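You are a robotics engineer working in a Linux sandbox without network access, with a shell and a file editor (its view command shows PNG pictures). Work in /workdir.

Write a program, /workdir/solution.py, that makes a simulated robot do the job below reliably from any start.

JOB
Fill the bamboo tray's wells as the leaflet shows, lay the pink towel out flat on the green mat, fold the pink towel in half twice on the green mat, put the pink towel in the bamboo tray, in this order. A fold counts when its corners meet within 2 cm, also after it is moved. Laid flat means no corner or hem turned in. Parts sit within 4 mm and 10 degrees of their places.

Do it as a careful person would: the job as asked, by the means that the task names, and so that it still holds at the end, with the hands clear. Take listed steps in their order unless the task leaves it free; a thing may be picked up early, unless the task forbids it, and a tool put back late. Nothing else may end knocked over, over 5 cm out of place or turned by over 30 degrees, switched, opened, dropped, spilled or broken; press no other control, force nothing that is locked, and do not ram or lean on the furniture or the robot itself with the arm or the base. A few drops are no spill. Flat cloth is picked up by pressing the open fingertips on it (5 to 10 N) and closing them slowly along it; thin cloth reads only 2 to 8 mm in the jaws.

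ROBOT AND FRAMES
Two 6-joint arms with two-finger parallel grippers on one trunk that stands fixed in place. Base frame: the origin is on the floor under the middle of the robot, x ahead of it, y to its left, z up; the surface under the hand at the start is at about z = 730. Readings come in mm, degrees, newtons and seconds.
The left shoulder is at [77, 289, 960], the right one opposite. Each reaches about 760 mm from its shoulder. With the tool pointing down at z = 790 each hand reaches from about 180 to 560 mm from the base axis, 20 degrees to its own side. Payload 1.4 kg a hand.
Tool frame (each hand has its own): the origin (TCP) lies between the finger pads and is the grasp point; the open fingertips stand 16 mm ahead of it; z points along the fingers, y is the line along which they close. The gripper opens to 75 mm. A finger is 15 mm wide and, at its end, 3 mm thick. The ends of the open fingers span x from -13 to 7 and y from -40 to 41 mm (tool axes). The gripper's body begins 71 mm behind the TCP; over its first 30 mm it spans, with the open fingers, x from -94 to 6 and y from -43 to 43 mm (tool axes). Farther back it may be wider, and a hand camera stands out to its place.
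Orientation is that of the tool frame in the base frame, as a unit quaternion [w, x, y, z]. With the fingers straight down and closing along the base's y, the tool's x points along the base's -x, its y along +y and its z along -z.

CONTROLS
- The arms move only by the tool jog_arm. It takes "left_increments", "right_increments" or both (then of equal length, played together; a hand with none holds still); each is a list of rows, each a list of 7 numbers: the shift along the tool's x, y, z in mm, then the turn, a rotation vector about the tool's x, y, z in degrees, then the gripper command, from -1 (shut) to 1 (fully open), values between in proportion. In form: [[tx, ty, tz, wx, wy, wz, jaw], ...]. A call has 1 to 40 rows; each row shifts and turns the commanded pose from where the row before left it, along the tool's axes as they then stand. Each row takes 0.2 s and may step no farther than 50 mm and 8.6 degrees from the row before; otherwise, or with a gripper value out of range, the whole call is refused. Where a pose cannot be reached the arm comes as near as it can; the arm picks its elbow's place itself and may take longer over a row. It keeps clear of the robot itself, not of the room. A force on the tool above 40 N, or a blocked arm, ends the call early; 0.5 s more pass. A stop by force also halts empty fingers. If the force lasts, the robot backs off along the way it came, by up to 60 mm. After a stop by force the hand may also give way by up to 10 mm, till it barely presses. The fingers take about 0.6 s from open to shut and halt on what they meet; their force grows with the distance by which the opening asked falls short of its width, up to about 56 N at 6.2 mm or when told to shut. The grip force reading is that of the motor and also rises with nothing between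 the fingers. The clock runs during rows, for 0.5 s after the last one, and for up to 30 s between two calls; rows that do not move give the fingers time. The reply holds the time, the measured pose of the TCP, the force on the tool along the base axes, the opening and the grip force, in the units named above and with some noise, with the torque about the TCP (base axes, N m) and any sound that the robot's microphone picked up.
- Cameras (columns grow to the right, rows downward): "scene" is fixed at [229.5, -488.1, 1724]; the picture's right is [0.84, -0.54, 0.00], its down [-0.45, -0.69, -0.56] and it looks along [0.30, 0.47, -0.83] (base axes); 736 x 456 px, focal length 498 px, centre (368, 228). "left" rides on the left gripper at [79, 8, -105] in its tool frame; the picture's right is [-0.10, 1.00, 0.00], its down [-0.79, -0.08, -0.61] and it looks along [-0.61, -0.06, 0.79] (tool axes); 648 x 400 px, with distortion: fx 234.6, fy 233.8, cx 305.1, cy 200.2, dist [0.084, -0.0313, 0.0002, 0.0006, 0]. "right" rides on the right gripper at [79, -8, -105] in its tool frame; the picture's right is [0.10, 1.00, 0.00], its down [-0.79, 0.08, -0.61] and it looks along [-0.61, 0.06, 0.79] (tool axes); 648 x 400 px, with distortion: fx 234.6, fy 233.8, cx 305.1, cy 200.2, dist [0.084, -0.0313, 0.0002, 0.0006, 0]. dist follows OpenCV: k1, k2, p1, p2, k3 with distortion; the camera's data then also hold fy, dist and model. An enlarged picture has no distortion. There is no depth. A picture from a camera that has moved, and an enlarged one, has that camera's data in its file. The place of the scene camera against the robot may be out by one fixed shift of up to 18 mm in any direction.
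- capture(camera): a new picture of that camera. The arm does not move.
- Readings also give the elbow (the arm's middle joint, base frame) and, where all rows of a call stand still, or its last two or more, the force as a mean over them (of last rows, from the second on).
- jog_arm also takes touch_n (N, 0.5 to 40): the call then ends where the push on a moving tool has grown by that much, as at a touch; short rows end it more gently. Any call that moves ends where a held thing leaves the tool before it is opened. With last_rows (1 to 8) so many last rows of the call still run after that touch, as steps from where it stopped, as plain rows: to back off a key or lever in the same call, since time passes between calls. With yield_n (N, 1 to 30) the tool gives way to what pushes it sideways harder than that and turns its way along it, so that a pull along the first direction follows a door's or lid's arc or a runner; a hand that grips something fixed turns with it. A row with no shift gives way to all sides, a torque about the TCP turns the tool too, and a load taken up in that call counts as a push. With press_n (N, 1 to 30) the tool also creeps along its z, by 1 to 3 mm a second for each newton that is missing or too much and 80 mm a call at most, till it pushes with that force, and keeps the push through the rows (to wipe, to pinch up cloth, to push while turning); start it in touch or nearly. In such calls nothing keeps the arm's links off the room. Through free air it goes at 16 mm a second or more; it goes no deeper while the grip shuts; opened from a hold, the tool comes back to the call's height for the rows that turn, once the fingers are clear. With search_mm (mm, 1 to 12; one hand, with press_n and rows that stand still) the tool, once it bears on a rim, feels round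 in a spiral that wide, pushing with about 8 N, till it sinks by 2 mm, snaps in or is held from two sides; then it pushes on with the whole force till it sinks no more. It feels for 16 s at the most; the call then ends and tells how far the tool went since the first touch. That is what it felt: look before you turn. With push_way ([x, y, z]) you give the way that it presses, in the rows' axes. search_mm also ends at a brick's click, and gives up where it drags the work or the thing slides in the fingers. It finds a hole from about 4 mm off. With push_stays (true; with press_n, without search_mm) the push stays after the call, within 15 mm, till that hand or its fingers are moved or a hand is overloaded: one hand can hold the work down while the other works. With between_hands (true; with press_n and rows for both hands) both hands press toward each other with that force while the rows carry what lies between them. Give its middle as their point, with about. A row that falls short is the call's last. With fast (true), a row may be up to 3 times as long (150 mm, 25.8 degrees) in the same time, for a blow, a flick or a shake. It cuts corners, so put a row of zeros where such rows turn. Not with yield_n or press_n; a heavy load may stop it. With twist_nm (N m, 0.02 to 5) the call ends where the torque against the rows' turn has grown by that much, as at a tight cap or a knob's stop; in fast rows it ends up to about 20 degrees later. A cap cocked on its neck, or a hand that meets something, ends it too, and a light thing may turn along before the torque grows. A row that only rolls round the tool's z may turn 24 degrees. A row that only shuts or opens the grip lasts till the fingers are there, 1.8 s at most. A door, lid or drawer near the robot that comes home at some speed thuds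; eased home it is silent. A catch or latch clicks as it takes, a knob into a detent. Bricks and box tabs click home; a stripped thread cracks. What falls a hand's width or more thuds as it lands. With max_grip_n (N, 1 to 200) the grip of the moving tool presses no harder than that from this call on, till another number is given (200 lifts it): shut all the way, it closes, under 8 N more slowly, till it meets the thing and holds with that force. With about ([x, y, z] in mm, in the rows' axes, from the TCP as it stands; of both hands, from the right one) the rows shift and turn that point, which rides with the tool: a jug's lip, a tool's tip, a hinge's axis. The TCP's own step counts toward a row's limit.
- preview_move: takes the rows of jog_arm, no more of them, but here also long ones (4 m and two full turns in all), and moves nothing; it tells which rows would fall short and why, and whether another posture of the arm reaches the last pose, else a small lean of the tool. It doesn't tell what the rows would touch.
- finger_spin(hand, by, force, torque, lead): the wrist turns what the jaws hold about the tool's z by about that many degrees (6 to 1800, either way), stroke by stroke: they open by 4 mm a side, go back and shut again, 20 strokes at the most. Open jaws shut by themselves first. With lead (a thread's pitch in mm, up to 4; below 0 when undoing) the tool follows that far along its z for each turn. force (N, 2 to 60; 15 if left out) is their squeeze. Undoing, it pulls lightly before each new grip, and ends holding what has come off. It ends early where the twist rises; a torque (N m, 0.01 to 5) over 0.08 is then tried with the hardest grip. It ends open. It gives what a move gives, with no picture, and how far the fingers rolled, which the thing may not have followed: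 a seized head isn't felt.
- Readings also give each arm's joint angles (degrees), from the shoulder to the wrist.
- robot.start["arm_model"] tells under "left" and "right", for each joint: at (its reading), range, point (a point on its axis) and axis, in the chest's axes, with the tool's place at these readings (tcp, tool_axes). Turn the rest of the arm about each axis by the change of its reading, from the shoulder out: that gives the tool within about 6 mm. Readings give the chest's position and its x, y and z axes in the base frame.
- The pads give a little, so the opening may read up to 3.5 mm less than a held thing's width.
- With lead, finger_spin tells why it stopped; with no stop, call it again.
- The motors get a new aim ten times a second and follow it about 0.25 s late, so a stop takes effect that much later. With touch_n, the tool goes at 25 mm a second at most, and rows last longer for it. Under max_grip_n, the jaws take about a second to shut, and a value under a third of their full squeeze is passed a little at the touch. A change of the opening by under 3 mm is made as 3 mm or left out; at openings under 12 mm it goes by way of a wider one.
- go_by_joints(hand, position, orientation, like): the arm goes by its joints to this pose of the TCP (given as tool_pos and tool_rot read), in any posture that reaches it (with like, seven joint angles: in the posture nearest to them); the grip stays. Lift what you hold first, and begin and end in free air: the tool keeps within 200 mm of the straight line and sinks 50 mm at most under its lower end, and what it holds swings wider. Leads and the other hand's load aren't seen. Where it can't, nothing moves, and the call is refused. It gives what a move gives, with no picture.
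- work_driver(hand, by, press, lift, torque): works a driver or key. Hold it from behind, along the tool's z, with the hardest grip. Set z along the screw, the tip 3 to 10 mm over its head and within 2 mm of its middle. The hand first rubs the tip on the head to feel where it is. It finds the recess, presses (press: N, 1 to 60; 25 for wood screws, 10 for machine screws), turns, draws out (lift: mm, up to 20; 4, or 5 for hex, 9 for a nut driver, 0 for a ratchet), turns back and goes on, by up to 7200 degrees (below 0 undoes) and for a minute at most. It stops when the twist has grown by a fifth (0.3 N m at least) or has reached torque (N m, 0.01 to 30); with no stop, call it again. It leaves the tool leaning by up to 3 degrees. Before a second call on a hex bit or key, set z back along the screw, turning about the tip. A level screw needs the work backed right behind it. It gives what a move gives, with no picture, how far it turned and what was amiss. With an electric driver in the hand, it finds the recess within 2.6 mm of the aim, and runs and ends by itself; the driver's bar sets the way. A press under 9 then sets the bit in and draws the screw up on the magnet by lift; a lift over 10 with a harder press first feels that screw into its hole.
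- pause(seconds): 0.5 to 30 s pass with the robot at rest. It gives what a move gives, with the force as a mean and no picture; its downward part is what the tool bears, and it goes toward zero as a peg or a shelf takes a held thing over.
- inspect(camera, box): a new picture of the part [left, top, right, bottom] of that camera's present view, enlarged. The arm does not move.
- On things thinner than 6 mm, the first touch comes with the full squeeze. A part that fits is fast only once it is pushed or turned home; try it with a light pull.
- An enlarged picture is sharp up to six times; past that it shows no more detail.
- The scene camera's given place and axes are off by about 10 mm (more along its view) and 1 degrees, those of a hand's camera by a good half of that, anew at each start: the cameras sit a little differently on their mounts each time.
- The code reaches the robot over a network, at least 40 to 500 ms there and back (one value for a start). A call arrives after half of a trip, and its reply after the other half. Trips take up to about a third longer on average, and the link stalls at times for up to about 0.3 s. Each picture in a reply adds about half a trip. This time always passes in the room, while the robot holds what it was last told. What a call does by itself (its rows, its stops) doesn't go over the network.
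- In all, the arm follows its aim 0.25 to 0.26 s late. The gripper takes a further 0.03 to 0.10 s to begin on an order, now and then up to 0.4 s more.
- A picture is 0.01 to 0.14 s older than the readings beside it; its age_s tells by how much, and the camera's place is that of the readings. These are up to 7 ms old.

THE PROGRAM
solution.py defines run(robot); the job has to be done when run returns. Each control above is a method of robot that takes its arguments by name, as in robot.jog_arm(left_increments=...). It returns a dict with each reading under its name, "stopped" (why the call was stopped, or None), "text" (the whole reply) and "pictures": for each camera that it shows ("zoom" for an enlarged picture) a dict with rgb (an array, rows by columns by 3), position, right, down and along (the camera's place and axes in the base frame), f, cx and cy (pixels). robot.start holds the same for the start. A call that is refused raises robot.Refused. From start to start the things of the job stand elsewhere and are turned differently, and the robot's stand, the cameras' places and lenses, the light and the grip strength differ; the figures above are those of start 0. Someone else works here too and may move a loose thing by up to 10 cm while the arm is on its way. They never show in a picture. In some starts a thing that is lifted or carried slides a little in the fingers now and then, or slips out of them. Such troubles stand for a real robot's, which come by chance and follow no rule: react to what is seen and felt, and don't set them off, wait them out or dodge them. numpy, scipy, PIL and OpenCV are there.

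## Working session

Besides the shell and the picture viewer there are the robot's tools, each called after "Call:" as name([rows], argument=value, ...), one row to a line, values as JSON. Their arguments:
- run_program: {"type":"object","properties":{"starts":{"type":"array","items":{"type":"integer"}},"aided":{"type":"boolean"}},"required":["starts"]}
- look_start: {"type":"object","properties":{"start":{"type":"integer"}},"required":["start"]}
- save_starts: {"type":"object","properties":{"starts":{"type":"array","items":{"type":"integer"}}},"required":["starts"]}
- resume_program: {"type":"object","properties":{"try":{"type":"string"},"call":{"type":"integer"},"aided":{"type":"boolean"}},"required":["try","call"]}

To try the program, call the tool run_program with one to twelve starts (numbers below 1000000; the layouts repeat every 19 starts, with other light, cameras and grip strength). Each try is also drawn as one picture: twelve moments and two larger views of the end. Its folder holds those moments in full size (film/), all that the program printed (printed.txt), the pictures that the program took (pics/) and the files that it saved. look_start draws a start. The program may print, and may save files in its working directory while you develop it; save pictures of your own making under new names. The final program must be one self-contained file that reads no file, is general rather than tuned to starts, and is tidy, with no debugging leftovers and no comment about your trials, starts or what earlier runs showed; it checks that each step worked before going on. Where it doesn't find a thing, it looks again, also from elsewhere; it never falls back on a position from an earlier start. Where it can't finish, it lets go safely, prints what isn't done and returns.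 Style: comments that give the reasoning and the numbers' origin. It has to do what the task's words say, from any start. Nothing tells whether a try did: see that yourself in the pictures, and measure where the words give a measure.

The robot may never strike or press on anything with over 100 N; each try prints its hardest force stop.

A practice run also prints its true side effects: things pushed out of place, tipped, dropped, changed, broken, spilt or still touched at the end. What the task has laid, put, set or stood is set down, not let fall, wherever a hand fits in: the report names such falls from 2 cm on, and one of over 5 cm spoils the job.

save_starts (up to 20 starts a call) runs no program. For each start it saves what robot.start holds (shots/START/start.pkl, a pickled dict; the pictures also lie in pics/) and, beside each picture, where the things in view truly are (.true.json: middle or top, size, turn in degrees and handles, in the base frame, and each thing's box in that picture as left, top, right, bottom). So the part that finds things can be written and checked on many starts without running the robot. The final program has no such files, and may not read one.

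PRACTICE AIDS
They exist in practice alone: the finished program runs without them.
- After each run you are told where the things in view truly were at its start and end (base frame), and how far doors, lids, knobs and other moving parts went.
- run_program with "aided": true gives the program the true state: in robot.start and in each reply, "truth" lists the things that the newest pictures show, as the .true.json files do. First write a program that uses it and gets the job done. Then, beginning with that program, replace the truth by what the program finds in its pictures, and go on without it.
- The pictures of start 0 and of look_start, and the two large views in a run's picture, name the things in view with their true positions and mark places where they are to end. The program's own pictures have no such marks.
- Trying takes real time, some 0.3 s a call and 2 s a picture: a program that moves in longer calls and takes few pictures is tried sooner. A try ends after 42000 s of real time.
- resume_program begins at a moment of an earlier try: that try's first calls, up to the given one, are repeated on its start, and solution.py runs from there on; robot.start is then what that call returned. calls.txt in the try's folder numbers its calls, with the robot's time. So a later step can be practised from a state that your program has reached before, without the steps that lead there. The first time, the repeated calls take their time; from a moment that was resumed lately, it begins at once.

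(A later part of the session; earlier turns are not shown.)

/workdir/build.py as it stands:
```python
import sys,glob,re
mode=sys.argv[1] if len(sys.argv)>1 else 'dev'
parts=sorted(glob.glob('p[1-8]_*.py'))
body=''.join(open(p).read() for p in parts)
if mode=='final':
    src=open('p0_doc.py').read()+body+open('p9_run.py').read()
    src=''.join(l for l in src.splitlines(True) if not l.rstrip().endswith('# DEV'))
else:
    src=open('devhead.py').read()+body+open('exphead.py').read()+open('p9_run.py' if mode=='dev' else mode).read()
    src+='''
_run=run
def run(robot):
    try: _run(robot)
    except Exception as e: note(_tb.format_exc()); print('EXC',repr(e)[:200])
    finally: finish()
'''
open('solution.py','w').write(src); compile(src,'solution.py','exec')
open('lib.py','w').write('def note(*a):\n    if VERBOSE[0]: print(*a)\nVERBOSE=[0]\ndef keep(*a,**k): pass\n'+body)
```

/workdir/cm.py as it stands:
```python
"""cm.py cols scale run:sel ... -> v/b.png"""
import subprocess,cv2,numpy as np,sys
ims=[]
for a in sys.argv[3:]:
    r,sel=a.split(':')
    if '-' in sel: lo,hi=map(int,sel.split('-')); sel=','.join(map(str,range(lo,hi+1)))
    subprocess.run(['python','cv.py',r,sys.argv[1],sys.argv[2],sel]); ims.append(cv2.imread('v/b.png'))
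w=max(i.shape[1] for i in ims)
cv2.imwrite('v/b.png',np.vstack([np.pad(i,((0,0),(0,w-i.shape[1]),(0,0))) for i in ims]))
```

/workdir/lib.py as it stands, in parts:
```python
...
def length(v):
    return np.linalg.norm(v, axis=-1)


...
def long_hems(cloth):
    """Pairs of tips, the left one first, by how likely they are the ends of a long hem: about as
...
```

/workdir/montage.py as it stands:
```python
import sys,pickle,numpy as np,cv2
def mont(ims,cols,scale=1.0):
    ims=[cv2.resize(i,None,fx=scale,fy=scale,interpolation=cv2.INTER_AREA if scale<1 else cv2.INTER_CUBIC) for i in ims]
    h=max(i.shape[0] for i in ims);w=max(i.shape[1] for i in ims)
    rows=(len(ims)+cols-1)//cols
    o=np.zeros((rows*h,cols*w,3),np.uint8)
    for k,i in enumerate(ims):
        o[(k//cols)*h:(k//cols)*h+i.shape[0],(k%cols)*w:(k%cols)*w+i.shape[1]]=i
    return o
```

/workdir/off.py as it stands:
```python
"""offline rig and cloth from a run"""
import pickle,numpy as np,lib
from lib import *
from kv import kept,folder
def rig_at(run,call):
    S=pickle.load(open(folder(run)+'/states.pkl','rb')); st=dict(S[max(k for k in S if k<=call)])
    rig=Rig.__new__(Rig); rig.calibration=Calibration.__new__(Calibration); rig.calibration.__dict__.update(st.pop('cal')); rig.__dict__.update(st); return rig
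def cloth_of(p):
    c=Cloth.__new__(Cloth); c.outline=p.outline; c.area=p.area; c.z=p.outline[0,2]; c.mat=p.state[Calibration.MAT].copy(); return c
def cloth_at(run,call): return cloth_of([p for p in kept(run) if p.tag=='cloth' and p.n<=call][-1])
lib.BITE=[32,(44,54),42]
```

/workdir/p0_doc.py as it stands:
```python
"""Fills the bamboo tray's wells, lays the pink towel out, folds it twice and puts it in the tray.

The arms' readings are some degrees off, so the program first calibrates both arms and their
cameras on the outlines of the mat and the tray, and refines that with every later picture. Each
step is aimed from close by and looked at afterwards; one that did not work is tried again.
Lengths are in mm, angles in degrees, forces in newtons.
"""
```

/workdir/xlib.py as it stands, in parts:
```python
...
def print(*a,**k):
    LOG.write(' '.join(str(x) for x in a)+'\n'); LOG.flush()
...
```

```bash
cd /workdir && sed -n 38,58p p4_parts.py; sed -n 165,284p p4_parts.py; sed -n 186,204p p2_see.py
```

```text
# In the leaflet's order, which is also that of the wells. `levels` are (height above the foot,
# radius) of slices that have the part's colour, and `width` is that of its top. It is gripped at
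# the height `hold` with the force `grip`: a bottle by its cap, the fingertips ending 4 mm or more
# above its shoulder, and the block low and firmly, so that a push on its foot cannot tilt it.
Part = collections.namedtuple("Part", "name colour levels width hold grip square")
PARTS = (Part("base coat", is_milky, ((74, 5), (58, 5), (43, 7)), 16, 62, 25, False),
         Part("colour coat", is_red, ((23, 11),), 16, 62, 25, False),
         Part("gloss coat", is_blue, ((25, 11),), 16, 62, 25, False),
         Part("nail oil", is_yellow, ((16, 11),), 16, 62, 25, False),
         Part("sanding block", is_mauve, ((68, 10), (10, 11)), 25, 54, 33, True))
PART_HEIGHT, SHOULDER_HEIGHT, BLOCK_HALF = 74.0, 39.3, 12.2


def ground_at(tray, point):
    """The height of what a part would stand on here: the mat, the tray's floor or a well's."""
    u, v, _ = from_base(tray, point)
    if abs(u) > TRAY_HALF[0] or abs(v) > TRAY_HALF[1]:
        return MAT_Z
    return WELL_FLOOR_Z if v > RACK_FROM_V else TRAY_FLOOR_Z

                     for a, b in ((way[..., 1:], -way[..., :1]), (way[..., :1], way[..., 1:])))
    return np.sqrt(np.maximum(length(across.mean(2)) - length(along).mean(2), 0))


def well_of(calibration, number):
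    return to_base(calibration.tray, (WELL_U[number], WELL_V, WELL_FLOOR_Z))


def shows_tray(picture):
    return picture.fitted[1:].sum() >= 25


def view_tray(rig, earlier=()):
    """A picture of the tray from above. If the tray isn't where it was, it is found anew."""
    calibration = rig.calibration
    for _ in range(3):
        corners = to_base(calibration.tray, [(u, v, PARTS_TOP) for u in (-110, 0, 110)
                                             for v in (-150, 0, 165)])
        pictures = [look_over(rig, corners, earlier)]
        if shows_tray(pictures[0]):
            return pictures[0]
        pictures.append(look_over(rig, corners, [*earlier, *pictures]))
        refit_tray(rig, pictures)
    raise Trouble("the tray cannot be made out")


def find_parts(rig, seated, views):
    """The feet of all five parts; those in `seated` are in their wells. At least so many views
    are taken, and more until every other part has been seen."""
    calibration, pictures = rig.calibration, []
    for _ in range(4):
        pictures.append(view_tray(rig, pictures))
        spots = [(well_of(calibration, number), 1) if number in seated
                 else spot_part(calibration, pictures, part, at_height(calibration.tray, 0), 260, rig.missed[number])
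                 for number, part in enumerate(PARTS)]
        spots = dev_spots(rig, spots)  # DEV
        if len(pictures) >= views and min(s for _, s in spots) > (0.3 if len(pictures) == 1 else 0.2):
            feet = [foot for foot, _ in spots]
            rig.standing = [(*from_base(calibration.tray, foot)[:2], 18, 18) for foot in feet]
            return feet
    raise Trouble("not all of the parts can be seen standing")


# ---------------------------------------------------------------------------------------------
# Filling the wells
# ---------------------------------------------------------------------------------------------

PADS = vec(-3, 0, 0)  # the middle of the pads, which goes on a part's axis
CARRY_GAP = 34  # under a carried part: more than it can slide before it leaves the fingers
# Outer corners of a finger (x, thickness, z in tool axes), which widens like a wedge from its end.
FINGER_POINTS = np.array([(x, thick, z) for z, back, thick in ((16, -13, 3), (8, -20, 5.5), (0, -28, 8), (-20, -46, 14))
                          for x in (back, back / 2, 0, 7)], float)


def part_pose(part, foot, axes):
    return foot + part.hold * Z - axes @ PADS, axes


def finger_points(pose, opening):
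    finger = FINGER_POINTS + Y * opening / 2
    return pose[0] + np.vstack([finger, finger * (1, -1, 1)]) @ pose[1].T


def finger_gap(pose, opening, cylinders):
    """The least distance between the fingers and upright cylinders (foot, radius, height)."""
    points = finger_points(pose, opening)
    return min(np.maximum(length((points - foot)[:, :2]) - radius, points[:, 2] - foot[2] - height).min()
               for foot, radius, height in cylinders)


def plan_grasp(rig, number, feet, yaw):
    """The hand, its axes at the part, and its turn on the way to the well. The part stays upright,
    so one pitch has to reach both places; and it is turned no more than it must be."""
    part, foot, well = PARTS[number], feet[number], well_of(rig.calibration, number)
    others = [(feet[k], radius, height) for k in range(len(PARTS)) if k != number
              for radius, height in ((17 if PARTS[k].square else 9, PART_HEIGHT), (15, SHOULDER_HEIGHT))]
    square_up = wrap(rig.calibration.tray[2] - yaw, 90) if part.square else 0
    options = []
    for hand in HANDS:
        radial = bearing(well - ARM_BASE[hand])
        for heading, pitch, spin in itertools.product(
                yaw + np.arange(0, 360, 90 if part.square else 15), range(-20, 41, 5),
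                (0, 90, -90) if part.square else (0, 40, -40)):
            cost = (abs(pitch - 5) + abs(wrap(heading - radial)) / 6 + 2 * abs(spin)
                    + length(well - ARM_BASE[hand]) / 10)
            options.append((cost, hand, heading, pitch, spin + square_up))
    for _, hand, heading, pitch, spin in sorted(options):
        axes = attitude(heading, pitch)
        ends = [(foot, axes, part.width + 26), (well, turn(Z * spin) @ axes, part.width + 9)]
        if all(rig.room(hand, *part_pose(part, point + up * Z, held)) > 2
               and finger_gap(part_pose(part, point, held), opening, others) > 1.5
               for point, held, opening in ends for up in (0, 119 - part.hold)):
            return hand, axes, spin
    raise Trouble(f"no hand can take the {part.name} to its well")


def way_to_well(tray, start, number, others):
    """Places for a carried part's foot up to the front of its well. It goes round the others
    just above the tray's floor, and over them only if it must."""
    gate = to_base(tray, (WELL_U[number], WELL_V - 48, 0))
    others = np.array(others) * (1, 1, 0)
    nodes = np.vstack([start * (1, 1, 0), gate] + [circle(foot, 48, 8)[:, 0] for foot in others])
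    legs = nodes[None] - nodes[:, None]
    costs = length(legs) + 1e-3
    for foot in others:
        along = np.clip(((foot - nodes[:, None]) * legs).sum(-1) / costs**2, 0, 1)
        costs[length(nodes[:, None] + along[..., None] * legs - foot) < 41] = np.inf
    _, before = csgraph.dijkstra(costs, indices=1, return_predecessors=True)
    if before[0] < 0:
        return [at_height(point, PARTS_TOP + CARRY_GAP) for point in (start, to_base(tray, (WELL_U[number], WELL_V, 0)))]
    node, way = 0, [nodes[0]]
    while node != 1:
        way += [*np.linspace(nodes[node], nodes[before[node]], 2 + int(costs[node, before[node]] / 15))[1:]]
        node = before[node]
    u, v, _ = from_base(tray, way).T
    from_walls = np.min([TRAY_HALF[0] - abs(u), v + TRAY_HALF[1], RACK_FROM_V - v], 0)
    return [at_height(point, RACK_Z + CARRY_GAP - (RACK_Z - TRAY_FLOOR_Z) * ramp(gap, 26, 46))
            for point, gap in zip(way, from_walls)]


def in_box(u, v, half_u, half_v):
    return 1.0 * ((abs(u) <= half_u) & (abs(v) <= half_v))


# ---------------------------------------------------------------------------------------------
# The mat and the tray, as measured in enlarged pictures. The tray's frame has u along the row of
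# wells, from the first to the square one, and v from its middle toward the wells.
# ---------------------------------------------------------------------------------------------

MAT_HALF = (300.0, 440.0)
TRAY_HALF = (100.0, 165.0)
TRAY_FLOOR_Z, TRAY_RIM_Z, RACK_Z = 735.0, 749.0, 755.5  # the rack is the strip with the wells
WELL_FLOOR_Z = 738.0
RACK_FROM_V, WELL_V = 107.0, 136.0
WELL_U = (-77.5, -37.5, 2.5, 42.5, 80.7)
WELL_RADIUS, SQUARE_WELL_HALF = 16.8, 13.5
LEAFLET_HALF = 210.0
```

```bash
cd /workdir && ./lg 104_start65 'INTRAY|PUT|RIM|SHEET [23]|shift' 150 | tail -22 | head -12; ./last 12 'INTRAY' 80 | paste - - - | cut -c1-200; python kv.py 104_start69 | tr ' ' '\n' | grep cloth | tr '\n' ' '; cat cv.py | head -20
```

```text
#728 1358s shift [0 0] 1.6 0.5
#728 1358s RIM
#732 1365s SHEET 3 area 30 L [228. 196.] W [151. 137.] gaps [5. 2. 9. 8.] wav 19.9 mid [527. -81.] dir -124
#734 1368s INTRAY -123.7 67.9 -148.2 86.6
#734 1368s PUT 15.0 90 -124.3 -108.7
#737 1376s shift [0 0] 1.7 0.5
#737 1376s RIM
#741 1384s SHEET 3 area 30 L [215. 208.] W [157. 131.] gaps [ 1.  8.  3. 13.] wav 13.5 mid [526. -81.] dir -122
#743 1386s INTRAY -123.6 68.1 -148.7 86.4
#743 1386s PUT 15.0 90 -122.1 -108.6
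#746 1395s shift [0 0] 1.6 0.5
#746 1395s RIM
== 104_start59	#629 1228s INTRAY -612.7 -394.0 -133.4 120.5	#653 1282s INTRAY -88.6 70.1 -133.2 85.8
== 104_start61	#557 977s INTRAY -154.7 98.9 -471.4 -273.1	#579 1020s INTRAY -92.4 65.5 -139.9 82.4
== 104_start64	#562 1065s INTRAY -422.4 -235.5 -53.4 181.3	#586 1118s INTRAY -85.6 61.3 -132.1 88.4
== 104_start65	#684 1262s INTRAY 40.7 274.9 -400.8 -165.5	#707 1313s INTRAY -124.6 67.7 -148.3 86.7
#716 1331s INTRAY -123.9 67.8 -148.3 86.6	#725 1350s INTRAY -123.7 68.0 -148.1 86.3	#734 1368s INTRAY -123.7 67.9 -148.2 86.6
#743 1386s INTRAY -123.6 68.1 -148.7 86.4	#752 1405s INTRAY -123.6 68.1 -148.8 86.3	#761 1423s INTRAY -123.8 67.4 -148.1 86.4
== 104_start67	#447 793s INTRAY -489.9 -271.1 -64.4 181.1	#471 846s INTRAY -80.4 75.2 -123.6 88.2
== 104_start68	== 104_start69	#684 1288s INTRAY -551.7 -370.4 -107.4 127.0
#706 1339s INTRAY -79.1 80.3 -132.4 77.6	== 104_start70	#517 1172s INTRAY -494.7 -277.4 -71.7 177.9
#540 1232s INTRAY -91.7 65.8 -129.6 89.7	== 104_start71	#547 1032s INTRAY -406.6 -198.9 -131.9 115.3
#571 1093s INTRAY -101.2 76.7 -136.3 96.6	== 104_start73	#481 1034s INTRAY -425.2 -230.8 -105.5 141.4
#504 1095s INTRAY -92.0 65.9 -130.6 83.9	== 104_start75	#514 1108s INTRAY -415.3 -194.7 -74.8 169.9
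#536 1165s INTRAY -85.8 75.2 -141.7 80.5	== 104_start77	
71:cloth#188 76:cloth#206 81:cloth#226 87:cloth#248 93:cloth#268 101:cloth#294 107:cloth#315 113:cloth#334 119:cloth#356 125:cloth#377 133:cloth#406 139:cloth#426 145:cloth#446 151:cloth#467 157:cloth#487 163:cloth#506 169:cloth#529 175:cloth#549 180:cloth#569 187:cloth#597 194:cloth#624 203:cloth#652 210:cloth#673 213:cloth#682 220:cloth#704 """cloth views: cv.py runs [cols] [scale] [max]"""
from kv import *
from lib import *
ims=[]
for r in sys.argv[1].split(','):
    K=kept(r); n=0
    for i,p in enumerate(K):
        if p.tag!='cloth': continue
        n+=1
        if len(sys.argv)>4 and str(n) not in sys.argv[4].split(','): continue
        mid=(p.outline.max(0)+p.outline.min(0))/2; pl=Plan(mid[:2]-(210,270),mid[:2]+(210,270),1); im=pl.view(p,735)
        if K[i-2].tag=='look':
            o=pl.view(K[i-2],735); m=im.max(-1)<6; im[m]=o[m]
        im=u8(im); px=lambda q:np.int32((q[...,:2]-pl.low)[...,::-1])
        cv2.polylines(im,[px(p.outline)],True,(255,255,0))
        for t in p.tips: cv2.line(im,px(t[0]),px(t[0]+20*t[1]),(0,0,255),2)
        C=tr(p,'pink towel','own_corners')
        im=u8(im[::-1,::-1]); f=lambda q:(np.array([540,420])-px(q)).tolist()
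        if C is not None:
            C=C+at_height(p.state[36:39],0)-at_height(tr(p,'green mat','top'),0)
```

```bash
cd /workdir && python cm.py 6 0.48 104_start69:1-18 && ./lg 104_start69 'TOW |SHAKE|PAIR|SLIP' 130 | head -30 | sed -E 's/ +/ /g'
```

```text
#188 235s TOW right [335.1 79.6 730. ] [ 291.7 -165.8 730. ] 117.6
#206 275s SHAKE [357.1 135.8 730. ] False [ 297.8 -100.3 730. ] [392.7 367.8 730. ]
#226 323s SHAKE [407.6 294.5 730. ] True [ 297.8 -100.2 730. ] [392.8 367.9 730. ]
#248 369s TOW left [282.6 -72.1 730. ] [376.8 242.5 730. ] -113.7
#268 413s TOW right [252. 164.3 730. ] [ 350.1 -157. 730. ] 171.2
#294 460s TOW left [274. 224.7 730. ] [351.3 -87.1 730. ] -56.7
#315 501s TOW right [226.2 24.4 730. ] [ 329.8 -166.7 730. ] 5.1
#334 543s TOW left [ 296. -100.1 730. ] [325.5 243.5 730. ] 2.3
#356 590s TOW left [259. 244. 730.] [321.8 -86.5 730. ] -67.3
#377 631s TOW right [250. 25.7 730. ] [ 321.3 -166.5 730. ] 170.1
#406 685s TOW left [ 298.4 -130.4 730. ] [316.3 243.7 730. ] -5.4
#426 729s TOW left [205.3 168. 730. ] [365.4 -87.6 730. ] 0.2
#446 766s TOW left [374.5 -82.2 730. ] [300.4 244. 730. ] 26.0
#467 810s TOW left [211.6 220.6 730. ] [355.6 -67.4 730. ] -46.1
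#487 855s TOW left [290.9 100.4 730. ] [325.5 363.4 730. ] -41.4
#506 892s TOW left [257.1 186. 730. ] [ 346.5 -107.2 730. ] -129.0
#529 957s TOW left [252.3 58.5 730. ] [366.4 362.5 730. ] -64.5
#549 996s TOW right [232.4 173.8 730. ] [ 320.2 -176.6 730. ] 82.1
#569 1041s PAIR 16.3 [276.5 209.5 735. ] [ 327.2 -205.2 735. ] False [10.0, 0.0] (27, 27)
#597 1101s PAIR 79.7 [531.1 323.7 735. ] [488.7 -82.1 735. ] True [0.0, 0.0] (27, 27)
```

View /workdir/v/b.png

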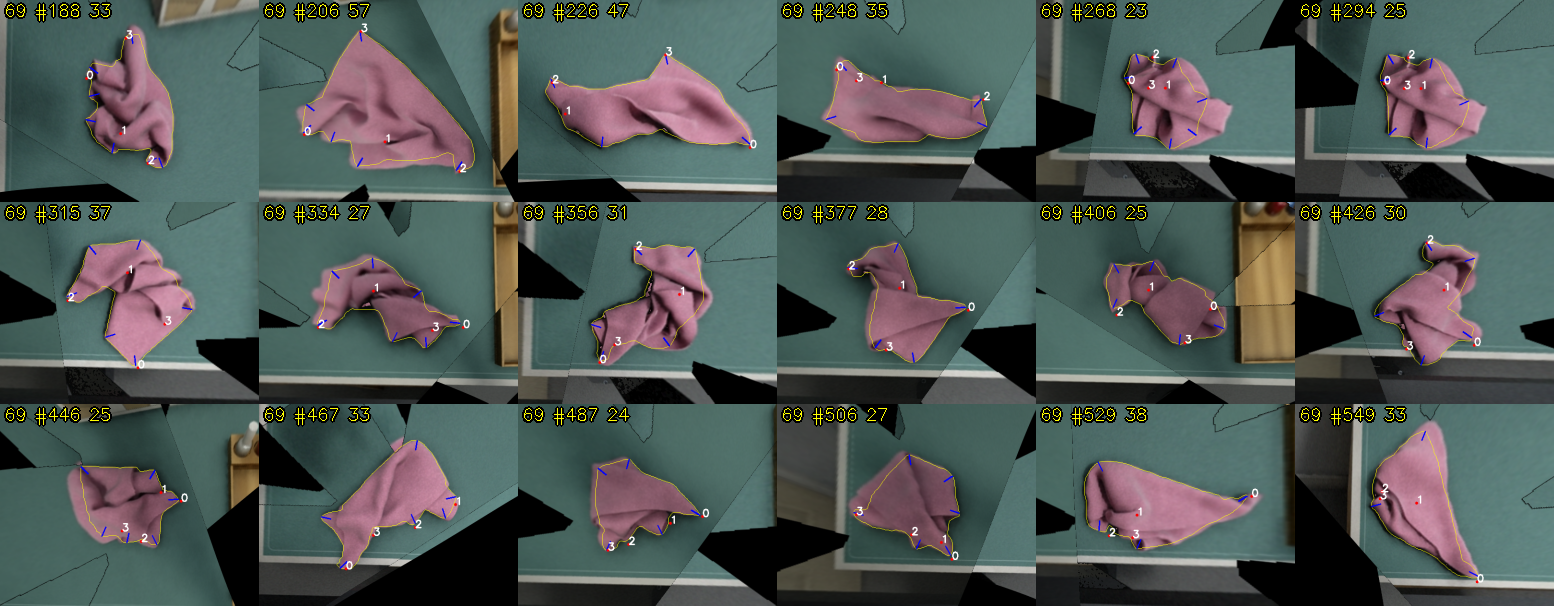

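```bash
cd /workdir && python cm.py 7 0.42 104_start77:14-27 104_start65:8-14 && python - <<'EOF'
from off import *
for run,call in (('104_start69',206),('104_start69',226)):
    c=cloth_at(run,call)
    for s,a,b in long_hems(c)[:3]: print(round(s),a.point[:2].round(),round(a.angle),round(a.square,1),b.point[:2].round(),round(b.angle),round(b.square,1),round(length(a.point-b.point)))
    print()
EOF
```

```text
-65 [552.  34.] 98 1.0 [ 263. -168.] 93 0.0 353
-81 [341. 151.] 89 0.0 [552.  34.] 98 1.0 241
-88 [341. 151.] 89 0.0 [ 263. -168.] 93 0.0 328

-109 [287. 198.] 137 0.0 [ 293. -110.] 69 0.0 308
-123 [478.  65.] 97 0.0 [ 293. -110.] 69 0.0 254
-139 [428. 303.] 95 0.0 [ 293. -110.] 69 0.0 435
```

View /workdir/v/b.png

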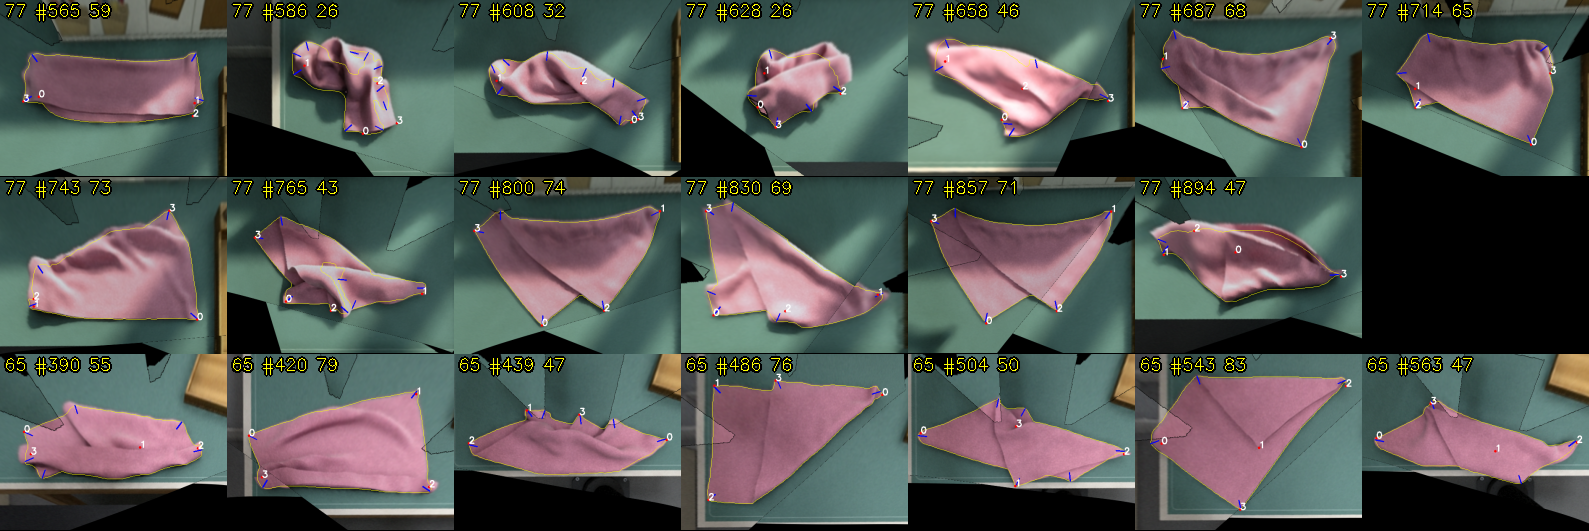

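```bash
cd /workdir && cat cm.py | head -40; for r in 59 61 64 65 67 71 73 75 77; do echo -n "$r: "; ./lg 104_start$r 'SHEET|UNDO' 30 | awk '/SHEET/{n++} /UNDO/{printf "%d ",n+1} END{print ""}'; done
```

```text
"""cm.py cols scale run:sel ... -> v/b.png"""
import subprocess,cv2,numpy as np,sys
ims=[]
for a in sys.argv[3:]:
    r,sel=a.split(':')
    if '-' in sel: lo,hi=map(int,sel.split('-')); sel=','.join(map(str,range(lo,hi+1)))
    subprocess.run(['python','cv.py',r,sys.argv[1],sys.argv[2],sel]); ims.append(cv2.imread('v/b.png'))
w=max(i.shape[1] for i in ims)
cv2.imwrite('v/b.png',np.vstack([np.pad(i,((0,0),(0,w-i.shape[1]),(0,0))) for i in ims]))
59: 8 
61: 9 
64: 6 
65: 7 
67: 7 
71: 7 
73: 6 
75: 6 
77: 7 13 
```

```bash
cd /workdir; ls; wc -l p*.py exphead.py devhead.py build.py
```

```text
build.py
cm.py
cv.py
dev.py
devhead.py
exp.py
exp_flat1.py
exp_flip.py
exp_hem.py
exp_lay.py
exp_open.py
exp_prev.py
exp_put.py
exp_put2.py
exphead.py
fit0.py
fl.py
flips.pkl
heaps.pkl
kv.py
last
layouts.pkl
lg
lib.py
montage.py
mv.py
off.py
old_exphead.txt
old_p5.txt
p0_doc.py
p1_base.py
p2_see.py
p3_move.py
p4_parts.py
p5_towel.py
p6_094.txt
p6_095.txt
p6_101.txt
p6_102.txt
p6_103.txt
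p6_104.txt
p6_cloth.py
p9_run.py
pics
poses.pkl
poses13.pkl
ps.py
qs.py
queue.txt
runs
shots
show.py
sol_082_dev.py
solution.py
start0
t1.py
t10.py
t11.py
t12.py
t13.py
t14.py
t15.py
t16.py
t17.py
t18.py
t19.py
t2.py
t20.py
t21.py
t22.py
t23.py
t24.py
t25.py
t26.py
t27.py
t28.py
t29.py
t3.py
t30.py
t31.py
t32.py
t33.py
t34.py
t35.py
t36.py
t37.py
t38.py
t39.py
t4.py
t40.py
t41.py
t42.py
t43.py
t44.py
t45.py
t46.py
t47.py
t48.py
t49.py
t5.py
t50.py
t51.py
t52.py
t53.py
t54.py
t55.py
t56.py
t57.py
t58.py
t59.py
t6.py
t60.py
t61.py
t62.py
t63.py
t64.py
t65.py
t66.py
t67.py
t68.py
t69.py
t7.py
t70.py
t71.py
t72.py
t73.py
t74.py
t75.py
t76.py
t77.py
t78.py
t8.py
t9.py
t_stats.py
tipf.pkl
v
xlib.py
     7 p0_doc.py
   144 p1_base.py
   492 p2_see.py
   381 p3_move.py
   505 p4_parts.py
   236 p5_towel.py
   662 p6_cloth.py
    28 p9_run.py
    14 ps.py
   144 exphead.py
    51 devhead.py
    18 build.py
  2682 total
```

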